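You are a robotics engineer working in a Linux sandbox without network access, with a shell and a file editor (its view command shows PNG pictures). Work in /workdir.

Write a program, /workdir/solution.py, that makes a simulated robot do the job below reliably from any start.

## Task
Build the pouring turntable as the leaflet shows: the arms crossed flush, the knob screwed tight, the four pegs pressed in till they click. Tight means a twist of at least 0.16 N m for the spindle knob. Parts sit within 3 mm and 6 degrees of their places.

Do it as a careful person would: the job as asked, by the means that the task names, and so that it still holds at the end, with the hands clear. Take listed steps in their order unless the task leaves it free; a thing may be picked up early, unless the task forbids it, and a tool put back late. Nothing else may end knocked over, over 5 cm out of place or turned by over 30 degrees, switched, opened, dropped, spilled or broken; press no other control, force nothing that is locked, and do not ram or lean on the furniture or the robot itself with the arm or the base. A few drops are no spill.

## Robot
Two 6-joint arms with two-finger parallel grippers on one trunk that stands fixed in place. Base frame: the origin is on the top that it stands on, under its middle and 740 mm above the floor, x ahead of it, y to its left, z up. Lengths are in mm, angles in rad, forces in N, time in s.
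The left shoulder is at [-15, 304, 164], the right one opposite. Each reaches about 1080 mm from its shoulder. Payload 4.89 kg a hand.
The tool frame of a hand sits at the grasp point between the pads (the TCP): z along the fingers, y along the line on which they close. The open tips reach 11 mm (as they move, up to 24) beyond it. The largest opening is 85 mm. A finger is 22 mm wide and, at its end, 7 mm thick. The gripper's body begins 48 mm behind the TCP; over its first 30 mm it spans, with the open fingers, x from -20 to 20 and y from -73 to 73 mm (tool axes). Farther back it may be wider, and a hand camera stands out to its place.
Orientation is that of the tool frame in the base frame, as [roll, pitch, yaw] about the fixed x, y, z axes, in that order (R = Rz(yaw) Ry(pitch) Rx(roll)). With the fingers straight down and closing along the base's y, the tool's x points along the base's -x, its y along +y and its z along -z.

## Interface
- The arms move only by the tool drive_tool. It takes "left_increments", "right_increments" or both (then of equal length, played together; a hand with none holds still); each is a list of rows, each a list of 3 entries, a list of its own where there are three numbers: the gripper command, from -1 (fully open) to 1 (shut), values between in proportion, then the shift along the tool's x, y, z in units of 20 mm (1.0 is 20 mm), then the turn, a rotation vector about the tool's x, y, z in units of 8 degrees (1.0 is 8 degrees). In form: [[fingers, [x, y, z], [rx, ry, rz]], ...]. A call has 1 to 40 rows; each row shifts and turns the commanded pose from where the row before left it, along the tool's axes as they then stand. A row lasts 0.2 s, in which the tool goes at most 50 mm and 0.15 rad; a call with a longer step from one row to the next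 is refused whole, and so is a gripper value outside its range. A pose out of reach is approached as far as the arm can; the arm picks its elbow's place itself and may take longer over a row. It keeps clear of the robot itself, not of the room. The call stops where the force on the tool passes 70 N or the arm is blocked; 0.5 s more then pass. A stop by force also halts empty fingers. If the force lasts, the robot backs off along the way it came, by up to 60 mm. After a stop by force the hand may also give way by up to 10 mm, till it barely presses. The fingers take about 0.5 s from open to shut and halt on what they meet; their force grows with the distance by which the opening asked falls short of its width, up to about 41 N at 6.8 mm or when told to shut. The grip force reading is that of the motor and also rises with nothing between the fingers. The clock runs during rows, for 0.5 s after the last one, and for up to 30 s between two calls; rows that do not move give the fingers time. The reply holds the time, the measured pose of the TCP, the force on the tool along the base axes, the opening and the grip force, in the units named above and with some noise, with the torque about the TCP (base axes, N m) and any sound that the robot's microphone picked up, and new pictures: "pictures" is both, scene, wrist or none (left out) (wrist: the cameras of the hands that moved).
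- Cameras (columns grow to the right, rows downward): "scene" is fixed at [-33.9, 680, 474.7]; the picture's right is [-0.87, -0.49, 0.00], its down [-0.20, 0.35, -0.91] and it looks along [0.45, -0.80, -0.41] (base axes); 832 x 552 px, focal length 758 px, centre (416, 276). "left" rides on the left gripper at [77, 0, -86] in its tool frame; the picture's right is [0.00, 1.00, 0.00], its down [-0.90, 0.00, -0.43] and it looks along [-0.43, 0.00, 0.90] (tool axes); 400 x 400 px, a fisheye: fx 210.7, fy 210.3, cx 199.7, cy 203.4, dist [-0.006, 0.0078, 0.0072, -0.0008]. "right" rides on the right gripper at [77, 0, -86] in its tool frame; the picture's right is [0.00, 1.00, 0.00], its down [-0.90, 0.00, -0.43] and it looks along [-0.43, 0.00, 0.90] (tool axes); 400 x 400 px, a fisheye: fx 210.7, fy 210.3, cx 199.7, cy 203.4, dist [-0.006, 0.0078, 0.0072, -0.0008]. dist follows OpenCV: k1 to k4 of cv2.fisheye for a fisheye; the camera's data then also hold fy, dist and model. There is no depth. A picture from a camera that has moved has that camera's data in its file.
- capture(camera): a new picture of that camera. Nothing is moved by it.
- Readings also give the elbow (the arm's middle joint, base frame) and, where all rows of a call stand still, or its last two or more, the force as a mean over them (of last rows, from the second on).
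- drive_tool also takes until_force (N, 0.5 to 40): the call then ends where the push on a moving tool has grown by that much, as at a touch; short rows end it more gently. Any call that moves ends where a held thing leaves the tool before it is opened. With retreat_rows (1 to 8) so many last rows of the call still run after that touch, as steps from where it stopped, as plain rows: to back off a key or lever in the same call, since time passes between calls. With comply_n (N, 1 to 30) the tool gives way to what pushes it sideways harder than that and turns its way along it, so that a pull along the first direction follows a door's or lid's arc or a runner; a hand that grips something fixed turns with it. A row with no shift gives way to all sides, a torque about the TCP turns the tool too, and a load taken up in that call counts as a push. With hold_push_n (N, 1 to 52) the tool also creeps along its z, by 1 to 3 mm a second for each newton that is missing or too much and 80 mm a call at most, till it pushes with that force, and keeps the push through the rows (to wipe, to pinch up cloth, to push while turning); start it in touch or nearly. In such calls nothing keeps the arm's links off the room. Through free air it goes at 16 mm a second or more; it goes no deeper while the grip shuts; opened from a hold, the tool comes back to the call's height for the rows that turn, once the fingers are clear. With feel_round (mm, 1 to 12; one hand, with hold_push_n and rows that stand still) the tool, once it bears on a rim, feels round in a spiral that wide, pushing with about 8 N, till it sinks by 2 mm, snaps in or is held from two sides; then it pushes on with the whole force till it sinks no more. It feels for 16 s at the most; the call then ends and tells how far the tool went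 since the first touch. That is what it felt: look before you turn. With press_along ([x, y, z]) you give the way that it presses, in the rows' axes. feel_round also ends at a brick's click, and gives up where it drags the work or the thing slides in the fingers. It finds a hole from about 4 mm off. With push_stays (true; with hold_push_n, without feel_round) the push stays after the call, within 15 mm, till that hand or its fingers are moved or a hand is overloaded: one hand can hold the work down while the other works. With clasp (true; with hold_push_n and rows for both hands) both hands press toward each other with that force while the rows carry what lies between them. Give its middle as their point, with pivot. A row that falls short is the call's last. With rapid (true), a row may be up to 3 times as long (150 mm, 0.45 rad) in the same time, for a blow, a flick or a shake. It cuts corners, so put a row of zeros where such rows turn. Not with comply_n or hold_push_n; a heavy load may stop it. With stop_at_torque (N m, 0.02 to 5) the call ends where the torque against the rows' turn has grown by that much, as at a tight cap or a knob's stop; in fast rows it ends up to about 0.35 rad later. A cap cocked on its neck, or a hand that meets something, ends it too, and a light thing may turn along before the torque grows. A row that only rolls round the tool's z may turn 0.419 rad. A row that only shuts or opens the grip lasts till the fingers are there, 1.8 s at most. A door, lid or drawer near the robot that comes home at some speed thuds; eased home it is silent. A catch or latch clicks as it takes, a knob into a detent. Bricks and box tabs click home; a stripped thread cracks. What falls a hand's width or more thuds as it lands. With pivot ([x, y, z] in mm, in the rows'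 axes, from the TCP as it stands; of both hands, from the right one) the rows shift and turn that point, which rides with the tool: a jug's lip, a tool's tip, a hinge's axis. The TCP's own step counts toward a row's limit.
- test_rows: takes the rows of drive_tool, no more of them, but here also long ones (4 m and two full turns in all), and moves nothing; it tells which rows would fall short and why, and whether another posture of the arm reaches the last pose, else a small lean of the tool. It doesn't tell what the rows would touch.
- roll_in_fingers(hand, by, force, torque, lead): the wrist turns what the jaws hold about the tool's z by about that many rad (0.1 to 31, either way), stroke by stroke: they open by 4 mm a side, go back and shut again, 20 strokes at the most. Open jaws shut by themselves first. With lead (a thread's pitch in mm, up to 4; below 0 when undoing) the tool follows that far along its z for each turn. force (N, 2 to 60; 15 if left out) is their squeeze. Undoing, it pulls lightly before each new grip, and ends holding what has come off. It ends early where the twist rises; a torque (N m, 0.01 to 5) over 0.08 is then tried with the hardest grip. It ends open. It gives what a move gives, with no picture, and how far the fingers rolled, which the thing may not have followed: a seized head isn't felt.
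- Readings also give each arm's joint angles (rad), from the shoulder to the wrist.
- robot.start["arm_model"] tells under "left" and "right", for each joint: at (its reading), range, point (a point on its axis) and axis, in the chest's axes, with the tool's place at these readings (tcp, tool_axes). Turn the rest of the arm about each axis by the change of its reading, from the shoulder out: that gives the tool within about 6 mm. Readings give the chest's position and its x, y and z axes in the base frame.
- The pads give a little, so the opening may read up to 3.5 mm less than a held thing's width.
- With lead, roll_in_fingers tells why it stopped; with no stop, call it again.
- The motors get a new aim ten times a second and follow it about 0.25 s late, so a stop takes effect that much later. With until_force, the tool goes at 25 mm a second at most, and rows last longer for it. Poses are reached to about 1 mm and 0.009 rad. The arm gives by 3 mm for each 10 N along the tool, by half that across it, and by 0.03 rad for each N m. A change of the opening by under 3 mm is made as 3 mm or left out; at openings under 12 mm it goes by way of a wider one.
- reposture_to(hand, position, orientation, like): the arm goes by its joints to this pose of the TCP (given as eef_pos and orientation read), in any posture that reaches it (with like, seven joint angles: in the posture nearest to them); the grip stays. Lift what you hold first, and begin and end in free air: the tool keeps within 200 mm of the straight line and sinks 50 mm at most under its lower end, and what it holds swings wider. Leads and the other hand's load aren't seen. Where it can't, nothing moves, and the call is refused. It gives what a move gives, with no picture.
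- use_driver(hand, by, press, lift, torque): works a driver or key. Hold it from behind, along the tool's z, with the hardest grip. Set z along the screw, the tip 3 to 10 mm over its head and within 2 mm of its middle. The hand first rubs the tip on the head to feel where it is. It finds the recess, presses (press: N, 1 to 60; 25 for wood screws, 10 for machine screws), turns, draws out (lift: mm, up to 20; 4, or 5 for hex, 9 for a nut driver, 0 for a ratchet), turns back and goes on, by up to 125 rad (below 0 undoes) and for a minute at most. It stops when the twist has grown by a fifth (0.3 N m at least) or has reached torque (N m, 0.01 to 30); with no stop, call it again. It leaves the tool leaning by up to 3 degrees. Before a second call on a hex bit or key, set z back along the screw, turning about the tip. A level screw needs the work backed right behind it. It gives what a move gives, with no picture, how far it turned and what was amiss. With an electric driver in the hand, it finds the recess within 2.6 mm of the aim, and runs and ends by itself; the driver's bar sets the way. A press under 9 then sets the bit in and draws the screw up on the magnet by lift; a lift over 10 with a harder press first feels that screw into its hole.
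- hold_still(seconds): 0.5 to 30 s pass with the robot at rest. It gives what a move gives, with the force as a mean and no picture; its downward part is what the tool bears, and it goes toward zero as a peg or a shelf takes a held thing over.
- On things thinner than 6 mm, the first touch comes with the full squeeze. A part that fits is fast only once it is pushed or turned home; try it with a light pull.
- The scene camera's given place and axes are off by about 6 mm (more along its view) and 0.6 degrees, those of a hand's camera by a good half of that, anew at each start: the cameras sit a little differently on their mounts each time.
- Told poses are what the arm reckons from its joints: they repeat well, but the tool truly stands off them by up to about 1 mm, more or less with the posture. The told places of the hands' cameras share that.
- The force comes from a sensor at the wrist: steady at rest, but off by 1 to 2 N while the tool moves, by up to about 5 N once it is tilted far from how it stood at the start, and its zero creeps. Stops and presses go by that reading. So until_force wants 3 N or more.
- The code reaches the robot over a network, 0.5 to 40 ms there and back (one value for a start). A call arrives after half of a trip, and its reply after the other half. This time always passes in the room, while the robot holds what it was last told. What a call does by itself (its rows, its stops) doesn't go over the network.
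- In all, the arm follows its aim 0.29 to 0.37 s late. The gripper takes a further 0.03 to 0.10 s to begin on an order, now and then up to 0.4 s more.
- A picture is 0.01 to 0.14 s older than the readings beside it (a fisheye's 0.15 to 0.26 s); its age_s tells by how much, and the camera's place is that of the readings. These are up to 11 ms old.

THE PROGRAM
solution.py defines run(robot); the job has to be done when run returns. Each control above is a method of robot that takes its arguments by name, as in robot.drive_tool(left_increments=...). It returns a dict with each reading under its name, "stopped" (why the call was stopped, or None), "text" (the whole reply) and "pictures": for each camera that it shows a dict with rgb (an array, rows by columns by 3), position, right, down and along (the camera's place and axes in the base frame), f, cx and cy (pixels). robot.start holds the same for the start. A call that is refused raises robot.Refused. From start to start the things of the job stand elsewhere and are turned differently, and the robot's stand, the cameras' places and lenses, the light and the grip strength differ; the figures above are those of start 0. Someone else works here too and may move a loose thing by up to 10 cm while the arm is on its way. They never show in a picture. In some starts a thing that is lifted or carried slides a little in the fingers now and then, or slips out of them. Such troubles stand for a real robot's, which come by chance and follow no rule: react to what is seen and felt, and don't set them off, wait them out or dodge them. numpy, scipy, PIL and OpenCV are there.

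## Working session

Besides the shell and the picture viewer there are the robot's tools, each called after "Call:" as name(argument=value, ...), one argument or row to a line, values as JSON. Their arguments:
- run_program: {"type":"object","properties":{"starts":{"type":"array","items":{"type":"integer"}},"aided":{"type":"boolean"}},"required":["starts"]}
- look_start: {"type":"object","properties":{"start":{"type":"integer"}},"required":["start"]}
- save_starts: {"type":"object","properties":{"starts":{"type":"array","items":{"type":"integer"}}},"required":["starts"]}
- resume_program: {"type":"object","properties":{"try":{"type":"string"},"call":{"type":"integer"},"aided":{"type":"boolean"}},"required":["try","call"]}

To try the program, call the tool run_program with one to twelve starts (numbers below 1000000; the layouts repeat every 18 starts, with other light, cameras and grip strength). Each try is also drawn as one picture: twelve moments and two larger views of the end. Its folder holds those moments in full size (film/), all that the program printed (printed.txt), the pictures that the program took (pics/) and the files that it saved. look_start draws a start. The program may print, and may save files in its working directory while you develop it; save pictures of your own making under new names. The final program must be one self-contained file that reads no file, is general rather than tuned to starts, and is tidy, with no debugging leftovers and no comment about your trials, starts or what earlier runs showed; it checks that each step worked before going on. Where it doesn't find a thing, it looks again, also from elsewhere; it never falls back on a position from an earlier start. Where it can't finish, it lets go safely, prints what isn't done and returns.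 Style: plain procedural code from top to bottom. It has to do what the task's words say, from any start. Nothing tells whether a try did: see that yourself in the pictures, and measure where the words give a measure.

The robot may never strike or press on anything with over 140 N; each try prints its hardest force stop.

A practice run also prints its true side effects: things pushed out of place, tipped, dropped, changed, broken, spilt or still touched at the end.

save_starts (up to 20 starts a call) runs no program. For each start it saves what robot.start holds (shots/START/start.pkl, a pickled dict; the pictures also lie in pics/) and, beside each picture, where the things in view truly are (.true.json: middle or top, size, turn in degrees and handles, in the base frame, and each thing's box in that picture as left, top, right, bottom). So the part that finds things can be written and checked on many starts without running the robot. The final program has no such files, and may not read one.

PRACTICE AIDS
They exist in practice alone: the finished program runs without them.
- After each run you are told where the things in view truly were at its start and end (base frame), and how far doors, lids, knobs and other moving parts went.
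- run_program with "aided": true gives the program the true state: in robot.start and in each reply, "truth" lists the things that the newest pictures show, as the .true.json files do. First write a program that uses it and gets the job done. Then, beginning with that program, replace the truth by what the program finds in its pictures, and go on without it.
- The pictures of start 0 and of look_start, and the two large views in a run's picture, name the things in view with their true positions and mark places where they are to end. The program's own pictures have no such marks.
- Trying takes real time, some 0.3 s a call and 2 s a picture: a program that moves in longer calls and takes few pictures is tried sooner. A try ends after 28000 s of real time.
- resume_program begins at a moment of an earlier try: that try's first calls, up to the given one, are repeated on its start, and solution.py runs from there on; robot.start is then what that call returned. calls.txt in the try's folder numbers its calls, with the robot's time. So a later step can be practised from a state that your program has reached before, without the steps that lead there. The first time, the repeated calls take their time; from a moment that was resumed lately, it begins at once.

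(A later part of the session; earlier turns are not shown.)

Call:
run_program(
  starts=[33,34,35,36,37,38,39,40,41,42,43,44],
  aided=true,
)

```text
start 33: the program ran to its end; ended at 598 s after 243 calls; force stops 0; side effects: none; picture: runs/015_start33/film.png
truly, at the start (base frame, mm): spindle foot middle [282.0, -3.0, 49.0], turned 119.0 degrees; ball bearing middle [208.0, -220.0, 10.0], turned 94.0 degrees; hub disc middle [221.0, -319.0, 12.0], turned 94.0 degrees; nylon collar middle [283.0, -214.0, 9.0], turned 94.0 degrees; black arm middle [322.0, 317.0, 12.0], turned -177.0 degrees; teal arm middle [326.0, 247.0, 12.0], turned -177.0 degrees; spindle knob middle [301.0, -313.0, 17.0], turned 94.0 degrees; canvas peg middle [356.0, -188.0, 24.0], turned 94.0 degrees; canvas peg middle [360.0, -238.0, 24.0], turned 94.0 degrees; canvas peg middle [364.0, -288.0, 24.0], turned 94.0 degrees; canvas peg middle [368.0, -338.0, 24.0], turned 94.0 degrees; turntable leaflet middle [599.0, 15.0, 133.0], turned -90.0 degrees; turntable parts tray middle [287.0, -269.0, 9.0], turned -86.0 degrees; turntable arms tray middle [324.0, 282.0, 6.0], turned -87.0 degrees
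truly, at the end (base frame, mm): spindle foot middle [281.0, -2.0, 49.0], turned 119.0 degrees; hub disc middle [282.0, -1.0, 54.0], turned 125.0 degrees; black arm middle [282.0, -2.0, 70.0], turned 135.0 degrees; teal arm middle [281.0, -2.0, 70.0], turned -135.0 degrees; spindle knob middle [281.0, -2.0, 101.0], turned 150.0 degrees; canvas peg middle [202.0, -83.0, 85.0], turned 51.0 degrees; canvas peg middle [360.0, 78.0, 84.0], turned -129.0 degrees; canvas peg middle [202.0, 77.0, 84.0], turned -65.0 degrees; canvas peg middle [362.0, -81.0, 84.0], turned 141.0 degrees; turntable leaflet middle [599.0, 15.0, 133.0], turned -90.0 degrees; turntable parts tray middle [288.0, -269.0, 9.0], turned -86.0 degrees; turntable arms tray middle [324.0, 282.0, 6.0], turned -87.0 degrees
Not finished: the peg doesn't go into its place. Still to fit: peg, peg, peg, peg.
left ['peg', 'peg', 'peg', 'peg'] clock 598.0 calls 243 pics 77

start 34: the program ran to its end; ended at 526 s after 199 calls; force stops 0; side effects: none; picture: runs/015_start34/film.png
truly, at the start (base frame, mm): spindle foot middle [340.0, 30.0, 49.0], turned -37.0 degrees; ball bearing middle [234.0, -230.0, 10.0], turned 97.0 degrees; hub disc middle [251.0, -329.0, 12.0], turned 97.0 degrees; nylon collar middle [309.0, -221.0, 9.0], turned 97.0 degrees; black arm middle [325.0, 343.0, 12.0], turned -178.0 degrees; teal arm middle [328.0, 273.0, 12.0], turned -178.0 degrees; spindle knob middle [330.0, -319.0, 17.0], turned 97.0 degrees; canvas peg middle [381.0, -192.0, 24.0], turned 97.0 degrees; canvas peg middle [387.0, -242.0, 24.0], turned 97.0 degrees; canvas peg middle [393.0, -292.0, 24.0], turned 97.0 degrees; canvas peg middle [399.0, -341.0, 24.0], turned 97.0 degrees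; turntable leaflet middle [593.0, 22.0, 133.0], turned -90.0 degrees; turntable parts tray middle [315.0, -276.0, 9.0], turned -83.0 degrees; dial tray middle [517.0, 35.0, 665.0], turned -90.0 degrees; turntable arms tray middle [327.0, 308.0, 6.0], turned -88.0 degrees
truly, at the end (base frame, mm): spindle foot middle [340.0, 30.0, 49.0], turned -37.0 degrees; hub disc middle [340.0, 30.0, 54.0], turned 126.0 degrees; black arm middle [339.0, 30.0, 70.0], turned 132.0 degrees; teal arm middle [340.0, 30.0, 70.0], turned -138.0 degrees; spindle knob middle [340.0, 30.0, 101.0], turned 152.0 degrees; canvas peg middle [263.0, 113.0, 84.0], turned -41.0 degrees; canvas peg middle [393.0, -292.0, 24.0], turned 97.0 degrees; canvas peg middle [399.0, -341.0, 24.0], turned 97.0 degrees; turntable leaflet middle [593.0, 22.0, 133.0], turned -90.0 degrees; turntable parts tray middle [315.0, -276.0, 9.0], turned -83.0 degrees; turntable arms tray middle [327.0, 308.0, 6.0], turned -88.0 degrees; clock movement middle [404.0, 35.0, 671.0], turned -90.0 degrees
Not finished: the peg lies out of reach. Still to fit: peg, peg, peg.
left ['peg', 'peg', 'peg'] clock 525.6 calls 199 pics 74

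start 35: the program ran to its end; ended at 483 s after 165 calls; force stops 0; side effects: none; picture: runs/015_start35/film.png
truly, at the start (base frame, mm): spindle foot middle [239.0, -35.0, 49.0], turned -28.0 degrees; ball bearing middle [199.0, -245.0, 10.0], turned 97.0 degrees; hub disc middle [215.0, -344.0, 12.0], turned 97.0 degrees; nylon collar middle [273.0, -236.0, 9.0], turned 97.0 degrees; black arm middle [333.0, 304.0, 12.0], turned 176.0 degrees; teal arm middle [327.0, 234.0, 12.0], turned 176.0 degrees; spindle knob middle [295.0, -334.0, 17.0], turned 97.0 degrees; canvas peg middle [346.0, -208.0, 24.0], turned 97.0 degrees; canvas peg middle [351.0, -257.0, 24.0], turned 97.0 degrees; canvas peg middle [357.0, -307.0, 24.0], turned 97.0 degrees; canvas peg middle [363.0, -357.0, 24.0], turned 97.0 degrees; turntable leaflet middle [584.0, -85.0, 133.0], turned -92.0 degrees; turntable parts tray middle [280.0, -291.0, 9.0], turned -83.0 degrees; turntable arms tray middle [330.0, 269.0, 6.0], turned -94.0 degrees
truly, at the end (base frame, mm): spindle foot middle [233.0, -29.0, 49.0], turned -28.0 degrees; ball bearing middle [234.0, -29.0, 40.0], turned 97.0 degrees; hub disc middle [233.0, -29.0, 54.0], turned 127.0 degrees; nylon collar middle [233.0, -29.0, 83.0], turned 99.0 degrees; black arm middle [234.0, -29.0, 70.0], turned 136.0 degrees; teal arm middle [233.0, -29.0, 70.0], turned -134.0 degrees; spindle knob middle [233.0, -29.0, 101.0], turned 151.0 degrees; canvas peg middle [160.0, 45.0, 95.0], turned -64.0 degrees; canvas peg middle [357.0, -307.0, 24.0], turned 97.0 degrees; canvas peg middle [363.0, -357.0, 24.0], turned 97.0 degrees; turntable leaflet middle [584.0, -85.0, 133.0], turned -92.0 degrees;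 turntable arms tray middle [330.0, 269.0, 6.0], turned -94.0 degrees; turntable parts tray middle [280.0, -291.0, 9.0], turned -83.0 degrees
Not finished: a peg's hole is out of reach. Still to fit: peg, peg, peg, peg.
left ['peg', 'peg', 'peg', 'peg'] clock 483.5 calls 165 pics 63

start 36: the program ran to its end; ended at 718 s after 297 calls; force stops 0; side effects: none; picture: runs/015_start36/film.png
truly, at the start (base frame, mm): spindle foot middle [331.0, -23.0, 49.0], turned -2.0 degrees; ball bearing middle [194.0, -270.0, 10.0], turned 89.0 degrees; hub disc middle [198.0, -370.0, 12.0], turned 89.0 degrees; nylon collar middle [269.0, -272.0, 9.0], turned 89.0 degrees; black arm middle [323.0, 261.0, 12.0], turned 175.0 degrees; teal arm middle [316.0, 192.0, 12.0], turned 175.0 degrees; spindle knob middle [278.0, -372.0, 17.0], turned 89.0 degrees; canvas peg middle [345.0, -253.0, 24.0], turned 89.0 degrees; canvas peg middle [344.0, -303.0, 24.0], turned 89.0 degrees; canvas peg middle [343.0, -353.0, 24.0], turned 89.0 degrees; canvas peg middle [342.0, -403.0, 24.0], turned 89.0 degrees; turntable leaflet middle [596.0, -11.0, 133.0], turned -92.0 degrees; turntable parts tray middle [268.0, -327.0, 9.0], turned -91.0 degrees
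truly, at the end (base frame, mm): spindle foot middle [331.0, -22.0, 49.0], turned -2.0 degrees; ball bearing middle [330.0, -22.0, 40.0], turned 92.0 degrees; hub disc middle [330.0, -23.0, 54.0], turned 123.0 degrees; nylon collar middle [331.0, -22.0, 83.0], turned 88.0 degrees; black arm middle [331.0, -23.0, 70.0], turned 136.0 degrees; teal arm middle [331.0, -22.0, 70.0], turned -133.0 degrees; spindle knob middle [331.0, -22.0, 101.0], turned -10.0 degrees; canvas peg middle [250.0, 55.0, 85.0], turned -70.0 degrees; canvas peg middle [412.0, -101.0, 85.0], turned 134.0 degrees; canvas peg middle [408.0, 59.0, 84.0], turned -135.0 degrees; canvas peg middle [253.0, -104.0, 85.0], turned 45.0 degrees; turntable leaflet middle [596.0, -11.0, 133.0], turned -92.0 degrees; turntable arms tray middle [319.0, 227.0, 6.0], turned -95.0 degrees; turntable parts tray middle [269.0, -327.0, 9.0], turned -91.0 degrees
Not finished: the peg can't be found. Still to fit: peg, peg, peg.
left ['peg', 'peg', 'peg'] clock 717.9 calls 297 pics 107

start 37: the program ran to its end; ended at 725 s after 347 calls; force stops 0; side effects: none; picture: runs/015_start37/film.png
truly, at the start (base frame, mm): spindle foot middle [305.0, 100.0, 49.0], turned 12.0 degrees; ball bearing middle [239.0, -173.0, 10.0], turned 92.0 degrees; hub disc middle [247.0, -273.0, 12.0], turned 92.0 degrees; nylon collar middle [314.0, -171.0, 9.0], turned 92.0 degrees; black arm middle [310.0, 365.0, 12.0], turned 171.0 degrees; teal arm middle [300.0, 296.0, 12.0], turned 171.0 degrees; spindle knob middle [327.0, -270.0, 17.0], turned 92.0 degrees; canvas peg middle [389.0, -148.0, 24.0], turned 92.0 degrees; canvas peg middle [390.0, -198.0, 24.0], turned 92.0 degrees; canvas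 peg middle [392.0, -248.0, 24.0], turned 92.0 degrees; canvas peg middle [393.0, -298.0, 24.0], turned 92.0 degrees; turntable leaflet middle [594.0, 77.0, 133.0], turned -89.0 degrees; turntable parts tray middle [316.0, -226.0, 9.0], turned -88.0 degrees; turntable arms tray middle [305.0, 331.0, 6.0], turned -99.0 degrees
truly, at the end (base frame, mm): spindle foot middle [303.0, 100.0, 49.0], turned 11.0 degrees; ball bearing middle [303.0, 101.0, 40.0], turned 91.0 degrees; hub disc middle [303.0, 100.0, 54.0], turned 118.0 degrees; nylon collar middle [314.0, -171.0, 9.0], turned 92.0 degrees; black arm middle [303.0, 100.0, 70.0], turned 126.0 degrees; teal arm middle [299.0, 296.0, 12.0], turned 170.0 degrees; canvas peg middle [389.0, -148.0, 24.0], turned 92.0 degrees; turntable leaflet middle [594.0, 77.0, 133.0], turned -89.0 degrees; turntable parts tray middle [316.0, -226.0, 9.0], turned -88.0 degrees; turntable arms tray middle [305.0, 331.0, 6.0], turned -99.0 degrees
Not finished: the teal arm doesn't go into its place. Still to fit: teal arm, nylon collar, knob, peg, peg, peg, peg.
left ['teal arm', 'nylon collar', 'knob', 'peg', 'peg', 'peg', 'peg'] clock 725.1 calls 347 pics 127

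start 38: the program ran to its end; ended at 631 s after 253 calls; force stops 0; side effects: none; picture: runs/015_start38/film.png
truly, at the start (base frame, mm): spindle foot middle [303.0, 29.0, 49.0], turned -121.0 degrees; ball bearing middle [203.0, -259.0, 10.0], turned 106.0 degrees; hub disc middle [235.0, -353.0, 12.0], turned 106.0 degrees; nylon collar middle [276.0, -238.0, 9.0], turned 106.0 degrees; black arm middle [328.0, 343.0, 12.0], turned -176.0 degrees; teal arm middle [333.0, 274.0, 12.0], turned -176.0 degrees; spindle knob middle [312.0, -332.0, 17.0], turned 106.0 degrees; canvas peg middle [342.0, -199.0, 24.0], turned 106.0 degrees; canvas peg middle [356.0, -247.0, 24.0], turned 106.0 degrees; canvas peg middle [369.0, -295.0, 24.0], turned 106.0 degrees; canvas peg middle [383.0, -343.0, 24.0], turned 106.0 degrees; turntable leaflet middle [571.0, -21.0, 133.0], turned -88.0 degrees; turntable parts tray middle [290.0, -291.0, 9.0], turned -74.0 degrees; turntable arms tray middle [331.0, 309.0, 6.0], turned -86.0 degrees
truly, at the end (base frame, mm): spindle foot middle [303.0, 29.0, 49.0], turned -121.0 degrees; hub disc middle [303.0, 29.0, 54.0], turned 118.0 degrees; nylon collar middle [303.0, 29.0, 83.0], turned 112.0 degrees; black arm middle [303.0, 29.0, 70.0], turned 134.0 degrees; teal arm middle [303.0, 29.0, 70.0], turned -136.0 degrees; spindle knob middle [303.0, 29.0, 101.0], turned 6.0 degrees; canvas peg middle [222.0, -49.0, 84.0], turned 60.0 degrees; canvas peg middle [381.0, -51.0, 85.0], turned 149.0 degrees; canvas peg middle [383.0, 107.0, 85.0], turned -120.0 degrees; canvas peg middle [224.0, 110.0, 84.0], turned -55.0 degrees; turntable leaflet middle [597.0, -22.0, 133.0], turned -92.0 degrees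; turntable parts tray middle [290.0, -291.0, 9.0], turned -74.0 degrees; turntable arms tray middle [331.0, 309.0, 6.0], turned -86.0 degrees
Not finished: the peg can't be found. Still to fit: peg, peg.
left ['peg', 'peg'] clock 630.6 calls 253 pics 98

start 39: the program ran to its end; ended at 585 s after 236 calls; force stops 0; side effects: none; picture: runs/015_start39/film.png
truly, at the start (base frame, mm): spindle foot middle [334.0, 1.0, 49.0], turned 102.0 degrees; ball bearing middle [219.0, -233.0, 10.0], turned 98.0 degrees; hub disc middle [238.0, -332.0, 12.0], turned 98.0 degrees; nylon collar middle [293.0, -223.0, 9.0], turned 98.0 degrees; black arm middle [314.0, 307.0, 12.0], turned -179.0 degrees; teal arm middle [315.0, 237.0, 12.0], turned -179.0 degrees; spindle knob middle [317.0, -320.0, 17.0], turned 98.0 degrees; canvas peg middle [364.0, -192.0, 24.0], turned 98.0 degrees; canvas peg middle [372.0, -241.0, 24.0], turned 98.0 degrees; canvas peg middle [379.0, -291.0, 24.0], turned 98.0 degrees; canvas peg middle [386.0, -340.0, 24.0], turned 98.0 degrees; turntable leaflet middle [580.0, 52.0, 133.0], turned -89.0 degrees; turntable parts tray middle [301.0, -277.0, 9.0], turned -82.0 degrees; turntable arms tray middle [314.0, 272.0, 6.0], turned -89.0 degrees
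truly, at the end (base frame, mm): spindle foot middle [333.0, 2.0, 49.0], turned 102.0 degrees; ball bearing middle [334.0, 2.0, 40.0], turned 98.0 degrees; hub disc middle [334.0, 2.0, 54.0], turned 113.0 degrees; nylon collar middle [333.0, 2.0, 83.0], turned 99.0 degrees; black arm middle [333.0, 2.0, 70.0], turned 137.0 degrees; teal arm middle [333.0, 2.0, 70.0], turned -133.0 degrees; spindle knob middle [333.0, 2.0, 101.0], turned 152.0 degrees; canvas peg middle [251.0, 79.0, 85.0], turned -59.0 degrees; canvas peg middle [409.0, 85.0, 84.0], turned -124.0 degrees; canvas peg middle [416.0, -74.0, 85.0], turned 145.0 degrees; canvas peg middle [257.0, -81.0, 85.0], turned 56.0 degrees; turntable leaflet middle [580.0, 52.0, 133.0], turned -89.0 degrees; turntable arms tray middle [314.0, 272.0, 6.0], turned -89.0 degrees; turntable parts tray middle [301.0, -277.0, 9.0], turned -82.0 degrees
Not finished: the peg doesn't go into its place. Still to fit: peg, peg, peg, peg.
left ['peg', 'peg', 'peg', 'peg'] clock 584.7 calls 236 pics 78

start 40: the program ran to its end; ended at 166 s after 65 calls; force stops 0; side effects: none; picture: runs/015_start40/film.png
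truly, at the start (base frame, mm): spindle foot middle [230.0, 65.0, 49.0], turned -74.0 degrees; ball bearing middle [211.0, -194.0, 10.0], turned 94.0 degrees; hub disc middle [224.0, -293.0, 12.0], turned 94.0 degrees; nylon collar middle [286.0, -188.0, 9.0], turned 94.0 degrees; black arm middle [313.0, 349.0, 12.0], turned -168.0 degrees; teal arm middle [328.0, 280.0, 12.0], turned -168.0 degrees; spindle knob middle [304.0, -287.0, 17.0], turned 94.0 degrees; canvas peg middle [359.0, -162.0, 24.0], turned 94.0 degrees; canvas peg middle [363.0, -212.0, 24.0], turned 94.0 degrees; canvas peg middle [367.0, -262.0, 24.0], turned 94.0 degrees; canvas peg middle [371.0, -312.0, 24.0], turned 94.0 degrees; turntable leaflet middle [560.0, -45.0, 133.0], turned -87.0 degrees; turntable parts tray middle [290.0, -243.0, 9.0], turned -86.0 degrees; turntable arms tray middle [320.0, 315.0, 6.0], turned -78.0 degrees
truly, at the end (base frame, mm): spindle foot middle [230.0, 65.0, 49.0], turned -74.0 degrees; hub disc middle [230.0, 65.0, 54.0], turned 123.0 degrees; nylon collar middle [286.0, -188.0, 9.0], turned 94.0 degrees; black arm middle [323.0, 321.0, 12.0], turned -168.0 degrees; teal arm middle [328.0, 280.0, 12.0], turned -168.0 degrees; spindle knob middle [304.0, -287.0, 17.0], turned 94.0 degrees; canvas peg middle [359.0, -163.0, 24.0], turned 94.0 degrees; canvas peg middle [363.0, -212.0, 24.0], turned 94.0 degrees; canvas peg middle [367.0, -262.0, 24.0], turned 94.0 degrees; canvas peg middle [371.0, -312.0, 24.0], turned 94.0 degrees; turntable leaflet middle [560.0, -45.0, 133.0], turned -87.0 degrees; turntable parts tray middle [290.0, -243.0, 9.0], turned -86.0 degrees; turntable arms tray middle [320.0, 315.0, 6.0], turned -78.0 degrees
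Not finished: the black arm can't be found. Still to fit: black arm, teal arm, nylon collar, knob, peg, peg, peg, peg.
left ['black arm', 'teal arm', 'nylon collar', 'knob', 'peg', 'peg', 'peg', 'peg'] clock 165.9 calls 65 pics 38

start 41: the program ran to its end; ended at 874 s after 438 calls; force stops 0; side effects: none; picture: runs/015_start41/film.png
truly, at the start (base frame, mm): spindle foot middle [264.0, 54.0, 49.0], turned 91.0 degrees; ball bearing middle [212.0, -247.0, 10.0], turned 104.0 degrees; hub disc middle [241.0, -342.0, 12.0], turned 104.0 degrees; nylon collar middle [284.0, -228.0, 9.0], turned 104.0 degrees; black arm middle [333.0, 338.0, 12.0], turned 174.0 degrees; teal arm middle [325.0, 268.0, 12.0], turned 174.0 degrees; spindle knob middle [319.0, -323.0, 17.0], turned 104.0 degrees; canvas peg middle [352.0, -190.0, 24.0], turned 104.0 degrees; canvas peg middle [365.0, -239.0, 24.0], turned 104.0 degrees; canvas peg middle [377.0, -287.0, 24.0], turned 104.0 degrees; canvas peg middle [389.0, -336.0, 24.0], turned 104.0 degrees; turntable leaflet middle [591.0, -31.0, 133.0], turned -88.0 degrees; turntable parts tray middle [298.0, -281.0, 9.0], turned -76.0 degrees; turntable arms tray middle [329.0, 303.0, 6.0], turned -96.0 degrees
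truly, at the end (base frame, mm): nylon collar middle [252.0, 66.0, 83.0], turned 113.0 degrees; black arm middle [253.0, 66.0, 70.0], turned 135.0 degrees; teal arm middle [253.0, 66.0, 70.0], turned -135.0 degrees; spindle knob middle [252.0, 66.0, 101.0], turned 7.0 degrees; canvas peg middle [353.0, -190.0, 24.0], turned 104.0 degrees; canvas peg middle [365.0, -238.0, 24.0], turned 100.0 degrees; canvas peg middle [389.0, -336.0, 24.0], turned 103.0 degrees; turntable leaflet middle [591.0, -31.0, 133.0], turned -88.0 degrees; turntable parts tray middle [298.0, -281.0, 9.0], turned -76.0 degrees; turntable arms tray middle [329.0, 303.0, 6.0], turned -96.0 degrees
Not finished: the peg doesn't go into its place. Still to fit: peg, peg, peg, peg.
left ['peg', 'peg', 'peg', 'peg'] clock 873.7 calls 438 pics 95

start 42: the program ran to its end; ended at 611 s after 269 calls; force stops 0; side effects: none; picture: runs/015_start42/film.png
truly, at the start (base frame, mm): spindle foot middle [284.0, 13.0, 49.0], turned -23.0 degrees; ball bearing middle [231.0, -241.0, 10.0], turned 103.0 degrees; hub disc middle [259.0, -337.0, 12.0], turned 103.0 degrees; nylon collar middle [304.0, -224.0, 9.0], turned 103.0 degrees; black arm middle [274.0, 274.0, 12.0], turned -178.0 degrees; teal arm middle [277.0, 205.0, 12.0], turned -178.0 degrees; spindle knob middle [336.0, -319.0, 17.0], turned 103.0 degrees; canvas peg middle [373.0, -188.0, 24.0], turned 103.0 degrees; canvas peg middle [384.0, -237.0, 24.0], turned 103.0 degrees; canvas peg middle [395.0, -285.0, 24.0], turned 103.0 degrees; canvas peg middle [407.0, -334.0, 24.0], turned 103.0 degrees; turntable leaflet middle [586.0, 46.0, 133.0], turned -90.0 degrees; turntable parts tray middle [317.0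, -278.0, 9.0], turned -77.0 degrees; turntable arms tray middle [275.0, 239.0, 6.0], turned -88.0 degrees
truly, at the end (base frame, mm): spindle foot middle [300.0, -5.0, 49.0], turned -23.0 degrees; hub disc middle [299.0, -5.0, 54.0], turned 119.0 degrees; nylon collar middle [300.0, -5.0, 83.0], turned 107.0 degrees; black arm middle [300.0, -5.0, 70.0], turned 129.0 degrees; teal arm middle [300.0, -5.0, 70.0], turned -141.0 degrees; spindle knob middle [300.0, -5.0, 101.0], turned 158.0 degrees; canvas peg middle [402.0, -17.0, 9.0], turned 145.0 degrees; canvas peg middle [384.0, -237.0, 24.0], turned 103.0 degrees; canvas peg middle [228.0, 82.0, 85.0], turned -63.0 degrees; canvas peg middle [212.0, -76.0, 85.0], turned 52.0 degrees; turntable leaflet middle [586.0, 46.0, 133.0], turned -90.0 degrees; turntable arms tray middle [275.0, 239.0, 6.0], turned -88.0 degrees; turntable parts tray middle [316.0, -278.0, 9.0], turned -77.0 degrees
Not finished: the peg doesn't go into its place. Still to fit: peg, peg, peg, peg.
left ['peg', 'peg', 'peg', 'peg'] clock 611.4 calls 269 pics 85

start 43: the program ran to its end; ended at 628 s after 270 calls; force stops 0; side effects: none; picture: runs/015_start43/film.png
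truly, at the start (base frame, mm): spindle foot middle [242.0, 58.0, 49.0], turned -122.0 degrees; ball bearing middle [228.0, -211.0, 10.0], turned 91.0 degrees; hub disc middle [235.0, -311.0, 12.0], turned 91.0 degrees; nylon collar middle [303.0, -210.0, 9.0], turned 91.0 degrees; black arm middle [319.0, 328.0, 12.0], turned -177.0 degrees; teal arm middle [323.0, 258.0, 12.0], turned -177.0 degrees; spindle knob middle [315.0, -310.0, 17.0], turned 91.0 degrees; canvas peg middle [378.0, -188.0, 24.0], turned 91.0 degrees; canvas peg middle [379.0, -238.0, 24.0], turned 91.0 degrees; canvas peg middle [380.0, -288.0, 24.0], turned 91.0 degrees; canvas peg middle [380.0, -338.0, 24.0], turned 91.0 degrees; turntable leaflet middle [594.0, 21.0, 133.0], turned -90.0 degrees; turntable parts tray middle [304.0, -265.0, 9.0], turned -89.0 degrees; turntable arms tray middle [321.0, 293.0, 6.0], turned -87.0 degrees
truly, at the end (base frame, mm): spindle knob middle [239.0, 53.0, 101.0], turned 149.0 degrees; turntable leaflet middle [594.0, 21.0, 133.0], turned -90.0 degrees; turntable parts tray middle [304.0, -265.0, 9.0], turned -89.0 degrees
Not finished: the peg can't be found. Still to fit: peg.
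left ['peg'] clock 628.1 calls 270 pics 91

start 44: the program ran to its end; ended at 606 s after 244 calls; force stops 0; side effects: none; picture: runs/015_start44/film.png
truly, at the start (base frame, mm): spindle foot middle [239.0, 12.0, 49.0], turned 144.0 degrees; ball bearing middle [200.0, -208.0, 10.0], turned 95.0 degrees; hub disc middle [214.0, -307.0, 12.0], turned 95.0 degrees; nylon collar middle [274.0, -201.0, 9.0], turned 95.0 degrees; black arm middle [327.0, 368.0, 12.0], turned 177.0 degrees; teal arm middle [322.0, 299.0, 12.0], turned 177.0 degrees; spindle knob middle [294.0, -300.0, 17.0], turned 95.0 degrees; canvas peg middle [347.0, -174.0, 24.0], turned 95.0 degrees; canvas peg middle [352.0, -224.0, 24.0], turned 95.0 degrees; canvas peg middle [357.0, -274.0, 24.0], turned 95.0 degrees; canvas peg middle [361.0, -324.0, 24.0], turned 95.0 degrees; turntable leaflet middle [542.0, -6.0, 133.0], turned -92.0 degrees; turntable parts tray middle [280.0, -256.0, 9.0], turned -85.0 degrees; turntable arms tray middle [325.0, 334.0, 6.0], turned -93.0 degrees
truly, at the end (base frame, mm): spindle foot middle [238.0, 13.0, 49.0], turned 144.0 degrees; ball bearing middle [238.0, 13.0, 40.0], turned 96.0 degrees; hub disc middle [239.0, 13.0, 54.0], turned 126.0 degrees; nylon collar middle [238.0, 13.0, 83.0], turned 95.0 degrees; black arm middle [238.0, 13.0, 70.0], turned 137.0 degrees; teal arm middle [238.0, 12.0, 70.0], turned -133.0 degrees; spindle knob middle [238.0, 13.0, 101.0], turned 149.0 degrees; canvas peg middle [320.0, -64.0, 84.0], turned 143.0 degrees; canvas peg middle [156.0, 89.0, 85.0], turned -63.0 degrees; canvas peg middle [315.0, 94.0, 84.0], turned -127.0 degrees; canvas peg middle [161.0, -70.0, 84.0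], turned 53.0 degrees; turntable leaflet middle [542.0, -6.0, 133.0], turned -92.0 degrees; turntable parts tray middle [280.0, -256.0, 9.0], turned -85.0 degrees; turntable arms tray middle [325.0, 334.0, 6.0], turned -93.0 degrees
Not finished: the peg can't be found. Still to fit: peg, peg, peg.
left ['peg', 'peg', 'peg'] clock 606.0 calls 244 pics 83
```

```bash
cd /workdir && python3 dev/ev.py 015 2>&1 | cut -c1-190; for s in 33 36 44; do grep -E "fit check_seat|check_seat" runs/015_start$s/log.txt | cut -c1-150; done
```

```text
===== 015_start33
===== 015_start34
===== 015_start35
===== 015_start36
27 slide ball bearing [-0.8  0.6 20.2] -> [-0.6  0.5 19.7] tilt 0 5 tooltilt 0 gap 31.9
40 slide ball bearing [-0.8  0.2 19.5] -> [-0.1 -0.1 19.8] tilt 4 0 tooltilt 0 gap 31.9
71 stopped in row 3 (left hand): the held thing left the tool; the commanded pose is now the measured o
===== 015_start37
===== 015_start38
===== 015_start39
77 slide teal arm [32.2  0.3 18.2] -> [31.9  0.5 20.2] tilt 0 2 tooltilt 0 gap 25.9
===== 015_start40
55 moved black arm [313. 349.  12.] -> [323. 321.  12.] since 51 doing black arm
===== 015_start41
15 moved ball bearing [ 212. -247.   10.] -> [ 245. -289.   10.] since 13 doing ball bearing
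152 moved foot [264.  54.  49.] -> [252.  67.  49.] since 149 doing peg
152 moved ball bearing [264.  54.  40.] -> [252.  66.  40.] since 149 doing peg
152 slide peg [-0.8  0.4 25.5] -> [-1.9 -0.4 25.3] tilt 4 1 tooltilt 0 gap 17.5
162 slide peg [-1.9 -0.4 25.3] -> [-1.8  0.4 25.1] tilt 1 3 tooltilt 0 gap 17.5
172 slide peg [-1.8  0.4 25.1] -> [-2.  -0.4 25.5] tilt 3 6 tooltilt 0 gap 17.5
186 slide peg [-2.  -0.4 25.5] -> [-2.5 -0.6 25.1] tilt 6 11 tooltilt 0 gap 17.5
===== 015_start42
25 slide ball bearing [-0.4  0.2 20.4] -> [ 0.7  0.  19.8] tilt 0 2 tooltilt 1 gap 30.8
27 slide ball bearing [ 0.7  0.  19.8] -> [ 0.8  0.2 20.1] tilt 2 0 tooltilt 1 gap 30.8
248 moved foot [284.  14.  49.] -> [300.  -5.  49.] since 245 doing peg
248 moved ball bearing [284.  14.  40.] -> [300.  -5.  40.] since 245 doing peg
248 slide peg [-2.4 -0.  27.1] -> [-3.4  0.5 27.7] tilt 2 6 tooltilt 0 gap 18.1
262 slide peg [-3.4  0.5 27.7] -> [-5.5  0.  25.8] tilt 6 28 tooltilt 0 gap 17.7
===== 015_start43
261 moved foot [243.  61.  49.] -> [239.  53.  49.] since 259 doing peg
261 moved ball bearing [243.  61.  40.] -> [239.  53.  41.] since 259 doing peg
===== 015_start44
       fit check_seat ball bearing [<282.0,-3.0,40.4 h0.0 t0.0>, 0.77] col 0.97
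  == check_seat [ball bearing, <282.1,-3.1,40.0 h0.0 t0.0>, view] -> True
       fit check_seat hub disc [<282.2,-2.9,54.7 h0.0 t0.0>, 0.94] col 0.94
  == check_seat [hub disc, <282.3,-3.4,54.0 h0.0 t0.0>, view] -> True
       fit check_seat black arm [<282.4,-3.1,69.9 h-45.0 t0.0>, 0.81] col 0.78
  == check_seat [black arm, <282.2,-3.1,70.0 h-45.0 t0.0>, view] -> True
       fit check_seat teal arm [<282.5,-3.1,69.9 h44.7 t0.0>, 0.91] col 0.95
  == check_seat [teal arm, <282.2,-2.9,70.0 h44.7 t0.0>, view] -> True
       fit check_seat nylon collar [<282.4,-2.6,83.9 h0.0 t0.0>, 0.87] col 0.87
  == check_seat [nylon collar, <282.3,-3.0,83.0 h0.0 t0.0>, view] -> True
       fit check_seat knob [<281.5,-2.3,100.3 h15.5 t0.0>, 0.88] col 0.91
  == check_seat [knob, <282.0,-3.2,101.0 h0.0 t0.0>, view] -> True
       fit check_seat peg [<361.0,77.1,88.6 h45.1 t0.0>, 0.25] col 0.00
       fit check_seat peg [<360.7,77.3,88.8 h45.1 t0.0>, 0.27] col 0.00
  == check_seat [peg, <360.6,77.2,84.0 h45.1 t0.0>, view] -> False
       fit check_seat peg [<361.3,-80.7,84.0 h-44.4 t0.0>, 0.00] col 0.00
       fit check_seat peg [<360.9,-81.3,89.8 h-44.4 t0.0>, 0.16] col 0.00
  == check_seat [peg, <361.3,-80.7,84.0 h-44.4 t0.0>, view] -> False
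       fit check_seat peg [<203.2,-83.0,84.0 h-133.8 t0.0>, 0.00] col 0.00
       fit check_seat peg [<203.2,-83.0,87.0 h-133.8 t0.0>, 0.00] col 0.00
  == check_seat [peg, <203.2,-83.0,84.0 h-133.8 t0.0>, view] -> False
       fit check_seat peg [<202.7,-82.3,86.7 h-134.3 t0.0>, 0.98] col 1.00
  == check_seat [peg, <202.6,-82.0,84.0 h-134.3 t0.0>, view] -> False
       fit check_seat ball bearing [<330.6,-22.2,39.1 h0.0 t0.0>, 0.76] col 0.93
  == check_seat [ball bearing, <330.8,-22.6,40.0 h0.0 t0.0>, view] -> True
       fit check_seat hub disc [<330.9,-22.6,54.5 h0.0 t0.0>, 0.88] col 0.94
  == check_seat [hub disc, <330.9,-22.6,54.0 h0.0 t0.0>, view] -> True
       fit check_seat black arm [<330.4,-22.3,69.7 h-43.6 t0.0>, 0.83] col 0.88
  == check_seat [black arm, <330.8,-22.4,70.0 h-43.6 t0.0>, view] -> True
       fit check_seat teal arm [<330.5,-22.7,69.8 h48.3 t0.0>, 0.90] col 0.95
  == check_seat [teal arm, <331.0,-22.7,70.0 h48.3 t0.0>, view] -> True
       fit check_seat nylon collar [<330.7,-22.2,83.7 h0.0 t0.0>, 0.84] col 0.66
  == check_seat [nylon collar, <330.8,-22.3,83.0 h0.0 t0.0>, view] -> True
       fit check_seat knob [<330.0,-21.7,101.0 h34.4 t0.0>, 0.79] col 1.00
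  == check_seat [knob, <330.3,-22.4,101.0 h0.0 t0.0>, view] -> True
       fit check_seat peg [<254.9,-104.4,84.0 h-132.7 t0.0>, 0.00] col 0.00
       fit check_seat peg [<254.9,-104.4,87.0 h-132.7 t0.0>, 0.00] col 0.00
  == check_seat [peg, <254.9,-104.4,84.0 h-132.7 t0.0>, view] -> False
       fit check_seat peg [<412.5,-98.7,85.2 h-43.4 t0.0>, 0.14] col 0.00
       fit check_seat peg [<412.8,-98.8,88.0 h-43.4 t0.0>, 0.29] col 0.00
  == check_seat [peg, <412.4,-99.0,84.0 h-43.4 t0.0>, view] -> False
       fit check_seat peg [<408.5,58.3,84.0 h45.9 t0.0>, 0.00] col 0.00
       fit check_seat peg [<408.6,58.7,89.2 h45.9 t0.0>, 0.21] col 0.00
  == check_seat [peg, <408.5,58.3,84.0 h45.9 t0.0>, view] -> False
       fit check_seat peg [<411.2,-99.7,86.0 h-43.7 t0.0>, 0.96] col 1.00
  == check_seat [peg, <410.9,-99.7,84.0 h-43.7 t0.0>, view] -> True
       fit check_seat ball bearing [<238.8,11.7,40.6 h0.0 t0.0>, 0.75] col 0.88
  == check_seat [ball bearing, <238.9,11.6,40.0 h0.0 t0.0>, view] -> True
       fit check_seat hub disc [<238.5,11.6,55.3 h0.0 t0.0>, 0.93] col 0.95
  == check_seat [hub disc, <239.0,11.6,54.0 h0.0 t0.0>, view] -> True
       fit check_seat black arm [<238.9,11.1,69.9 h-44.6 t0.0>, 0.82] col 0.84
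  == check_seat [black arm, <238.8,11.2,70.0 h-44.6 t0.0>, view] -> True
       fit check_seat teal arm [<239.1,11.6,69.8 h45.1 t0.0>, 0.91] col 0.95
  == check_seat [teal arm, <239.1,11.5,70.0 h45.1 t0.0>, view] -> True
       fit check_seat nylon collar [<238.9,12.3,83.4 h0.0 t0.0>, 0.91] col 0.70
  == check_seat [nylon collar, <238.8,11.6,83.0 h0.0 t0.0>, view] -> True
       fit check_seat knob [<238.2,12.1,100.6 h14.1 t0.0>, 0.84] col 1.00
  == check_seat [knob, <238.6,11.7,101.0 h0.0 t0.0>, view] -> True
       fit check_seat peg [<318.0,91.9,87.0 h45.0 t0.0>, 0.16] col 0.00
       fit check_seat peg [<317.8,92.0,94.2 h45.0 t0.0>, 0.21] col 0.00
  == check_seat [peg, <317.7,91.8,84.0 h45.0 t0.0>, view] -> False
       fit check_seat peg [<318.5,-66.0,84.0 h-44.2 t0.0>, 0.00] col 0.00
       fit check_seat peg [<318.6,-66.4,89.4 h-44.2 t0.0>, 0.18] col 0.00
  == check_seat [peg, <318.5,-66.0,84.0 h-44.2 t0.0>, view] -> False
       fit check_seat peg [<161.8,-69.6,84.0 h-132.8 t0.0>, 0.00] col 0.00
       fit check_seat peg [<161.8,-69.6,87.0 h-132.8 t0.0>, 0.00] col 0.00
  == check_seat [peg, <161.8,-69.6,84.0 h-132.8 t0.0>, view] -> False
       fit check_seat peg [<161.5,-69.6,86.1 h-132.8 t0.0>, 0.98] col 1.00
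  == check_seat [peg, <162.1,-69.9,84.0 h-132.8 t0.0>, view] -> True
```

```bash
cd /workdir && grep -n "fit_part \[peg" runs/015_start33/log.txt | head -2; awk '/fit_part \[peg/{c++} c==1' runs/015_start33/log.txt | cut -c1-175 | grep -v "truth"
```

```text
353:>> fit_part [peg]
419:>> fit_part [peg]
>> fit_part [peg]
  >> pick_up [peg]
    == find_part [peg] -> <364.0,-288.5,24.0 h0.0 t0.0>
    >> reach_round [peg, <364.0,-288.5,24.0 h0.0 t0.0>, []]
        #115 test_rows every row is in reach
      == choose_yaw [peg, <364.0,-288.5,24.0 h0.0 t0.0>, []] -> -1.57
      #116 drive [13, 'wrist'] t396 [364.4, -288.2, 90.1] y-90.2 F[-0.1, 0.0, 0.4] gap32.3
         fit fit_upright peg [<364.1,-288.4,24.0 h0.0 t0.0>, 1.00] col 1.00
      #117 drive [1] t397 [363.9, -289.1, 82.1] y-89.8 F[0.0, 0.1, 0.9] gap32.3
      #118 drive [4, 8] t399 [363.6, -287.9, 47.4] y-89.9 F[-0.1, 0.3, 0.5] gap32.3
      #119 drive [2, 'wrist'] t400 [363.6, -287.9, 47.4] y-89.9 F[-0.4, 0.3, 0.4] gap32.3
         fit fit_upright peg [<363.9,-288.4,24.0 h0.0 t0.0>, 0.96] col 1.00
    << reach_round  -> <363.9,-288.4,24.0 h0.0 t0.0>
    #120 drive [4, 'wrist'] t402 [363.8, -288.0, 47.2] y-89.9 F[1.0, 0.2, 2.7] gap17.5
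       fit fit_upright peg [<364.1,-288.5,24.0 h0.0 t0.0>, 0.96] col 1.00
    #121 drive [3] t403 [363.6, -287.9, 66.8] y-89.9 F[0.0, 0.3, -0.6] gap17.5
  << pick_up  -> <-0.5,0.2,23.2 h180.0 t179.9>
  >> set_peg [<-0.5,0.2,23.2 h180.0 t179.9>, 2]
      #122 test_rows every row is in reach
    == choose_twist [<202.7,77.5,78.0 h134.7 t0.0>, <-0.5,0.2,23.2 h180.0 t179.9>] -> <0.0,0.0,0.0 h25.0 t0.0>
    #123 drive [31, 'wrist'] t410 [204.6, 78.6, 141.9] y109.6 F[0.1, 0.0, 0.2] gap17.5
         fit see_held peg [<204.2,78.8,118.7 h109.6 t0.3>, 0.93] col 1.00
         fit see_held peg [<204.2,78.9,118.7 h109.6 t0.3>, 0.93] col 1.00
    == see_held [peg, view, <-0.5,0.2,23.2 h180.0 t179.9>] -> [<-0.5,0.2,23.2 h-180.0 t179.9>, True]
    == see_foot [view] -> True
         fit see_arm black arm [<281.3,-1.9,69.9 h134.9 t0.2>, 0.54] col 0.89
    == see_arm [black arm, view, 2.35] -> <281.3,-1.9,69.9 h134.9 t0.2>
    >> enter_hole [<202.2,77.5,78.0 h134.9 t0.0>, <-0.5,0.2,23.2 h155.0 t179.9>]
      #124 drive [5] t412 [207.5, 71.9, 122.6] y110.3 F[-0.6, 1.0, 0.4] gap17.5
      #125 drive [4] t413 [207.5, 72.1, 112.1] y110.8 F[-0.2, 0.7, 1.5] gap17.5
      #126 drive [3] t414 [208.7, 70.4, 110.7] y110.8 F[-0.6, 0.9, 1.6] gap17.5
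      #127 drive [3] t416 [208.7, 70.4, 110.6] y110.8 F[-0.3, 1.2, 1.3] gap17.5
      #128 drive [3] t417 [209.4, 70.4, 111.1] y110.8 F[-1.7, 2.7, 1.7] gap17.5
      #129 drive [3] t418 [209.3, 69.9, 111.2] y110.8 F[-3.7, 4.1, 1.4] gap17.5
      #130 drive [8] t420 [201.1, 78.6, 110.0] y110.0 F[-1.9, 2.3, 2.5] gap17.5
      #131 drive [5, 4] t422 [201.2, 78.5, 105.8] y110.0 F[-0.6, 0.9, 2.3] gap17.5 stopped in row 5 
      #132 drive [2] t423 [201.1, 78.5, 105.9] y110.0 F[0.0, 0.3, 2.2] gap17.5
    << enter_hole  -> True
    >> press_home []
      #133 drive [3] t425 [201.3, 78.6, 104.8] y110.0 F[-0.3, 1.0, 4.6] gap17.5
      #134 drive [3] t426 [201.3, 78.5, 103.7] y110.0 F[-0.8, 1.3, 7.3] gap17.5
      #135 drive [3] t427 [201.0, 78.4, 102.8] y110.0 F[-1.2, 1.4, 9.2] gap17.5
      #136 drive [3] t428 [201.1, 78.2, 101.4] y110.0 F[-1.9, 1.8, 11.7] gap17.5
      #137 drive [3] t430 [201.0, 78.1, 98.5] y110.0 F[-1.3, 1.9, 8.3] gap17.5 heard: snap
    << press_home  -> True
    #138 drive [7] t432 [201.0, 78.3, 111.4] y110.0 F[0.5, -0.4, -1.5] gap17.5
    #139 drive [3] t433 [201.0, 78.3, 111.3] y110.0 F[0.1, 0.3, -0.4] gap32.3
    #140 drive [2] t434 [201.1, 78.2, 150.2] y110.0 F[0.1, 0.5, 0.2] gap32.3
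  << set_peg  -> True
  #141 drive [2, 'wrist'] t436 [201.1, 78.2, 150.0] y110.0 F[0.4, 0.5, 0.0] gap32.3
       fit see_arm black arm [<281.4,-1.9,69.7 h134.8 t0.7>, 0.47] col 0.89
       fit see_arm black arm [<281.5,-2.2,69.8 h45.1 t0.1>, 0.76] col 0.12
  == see_arm [black arm, view, 2.35] -> <281.5,-2.2,69.8 h45.1 t0.1>
       fit check_seat peg [<361.0,77.1,88.6 h45.1 t0.0>, 0.25] col 0.00
       fit check_seat peg [<360.7,77.3,88.8 h45.1 t0.0>, 0.27] col 0.00
  == check_seat [peg, <360.6,77.2,84.0 h45.1 t0.0>, view] -> False
<< fit_part  -> False
```

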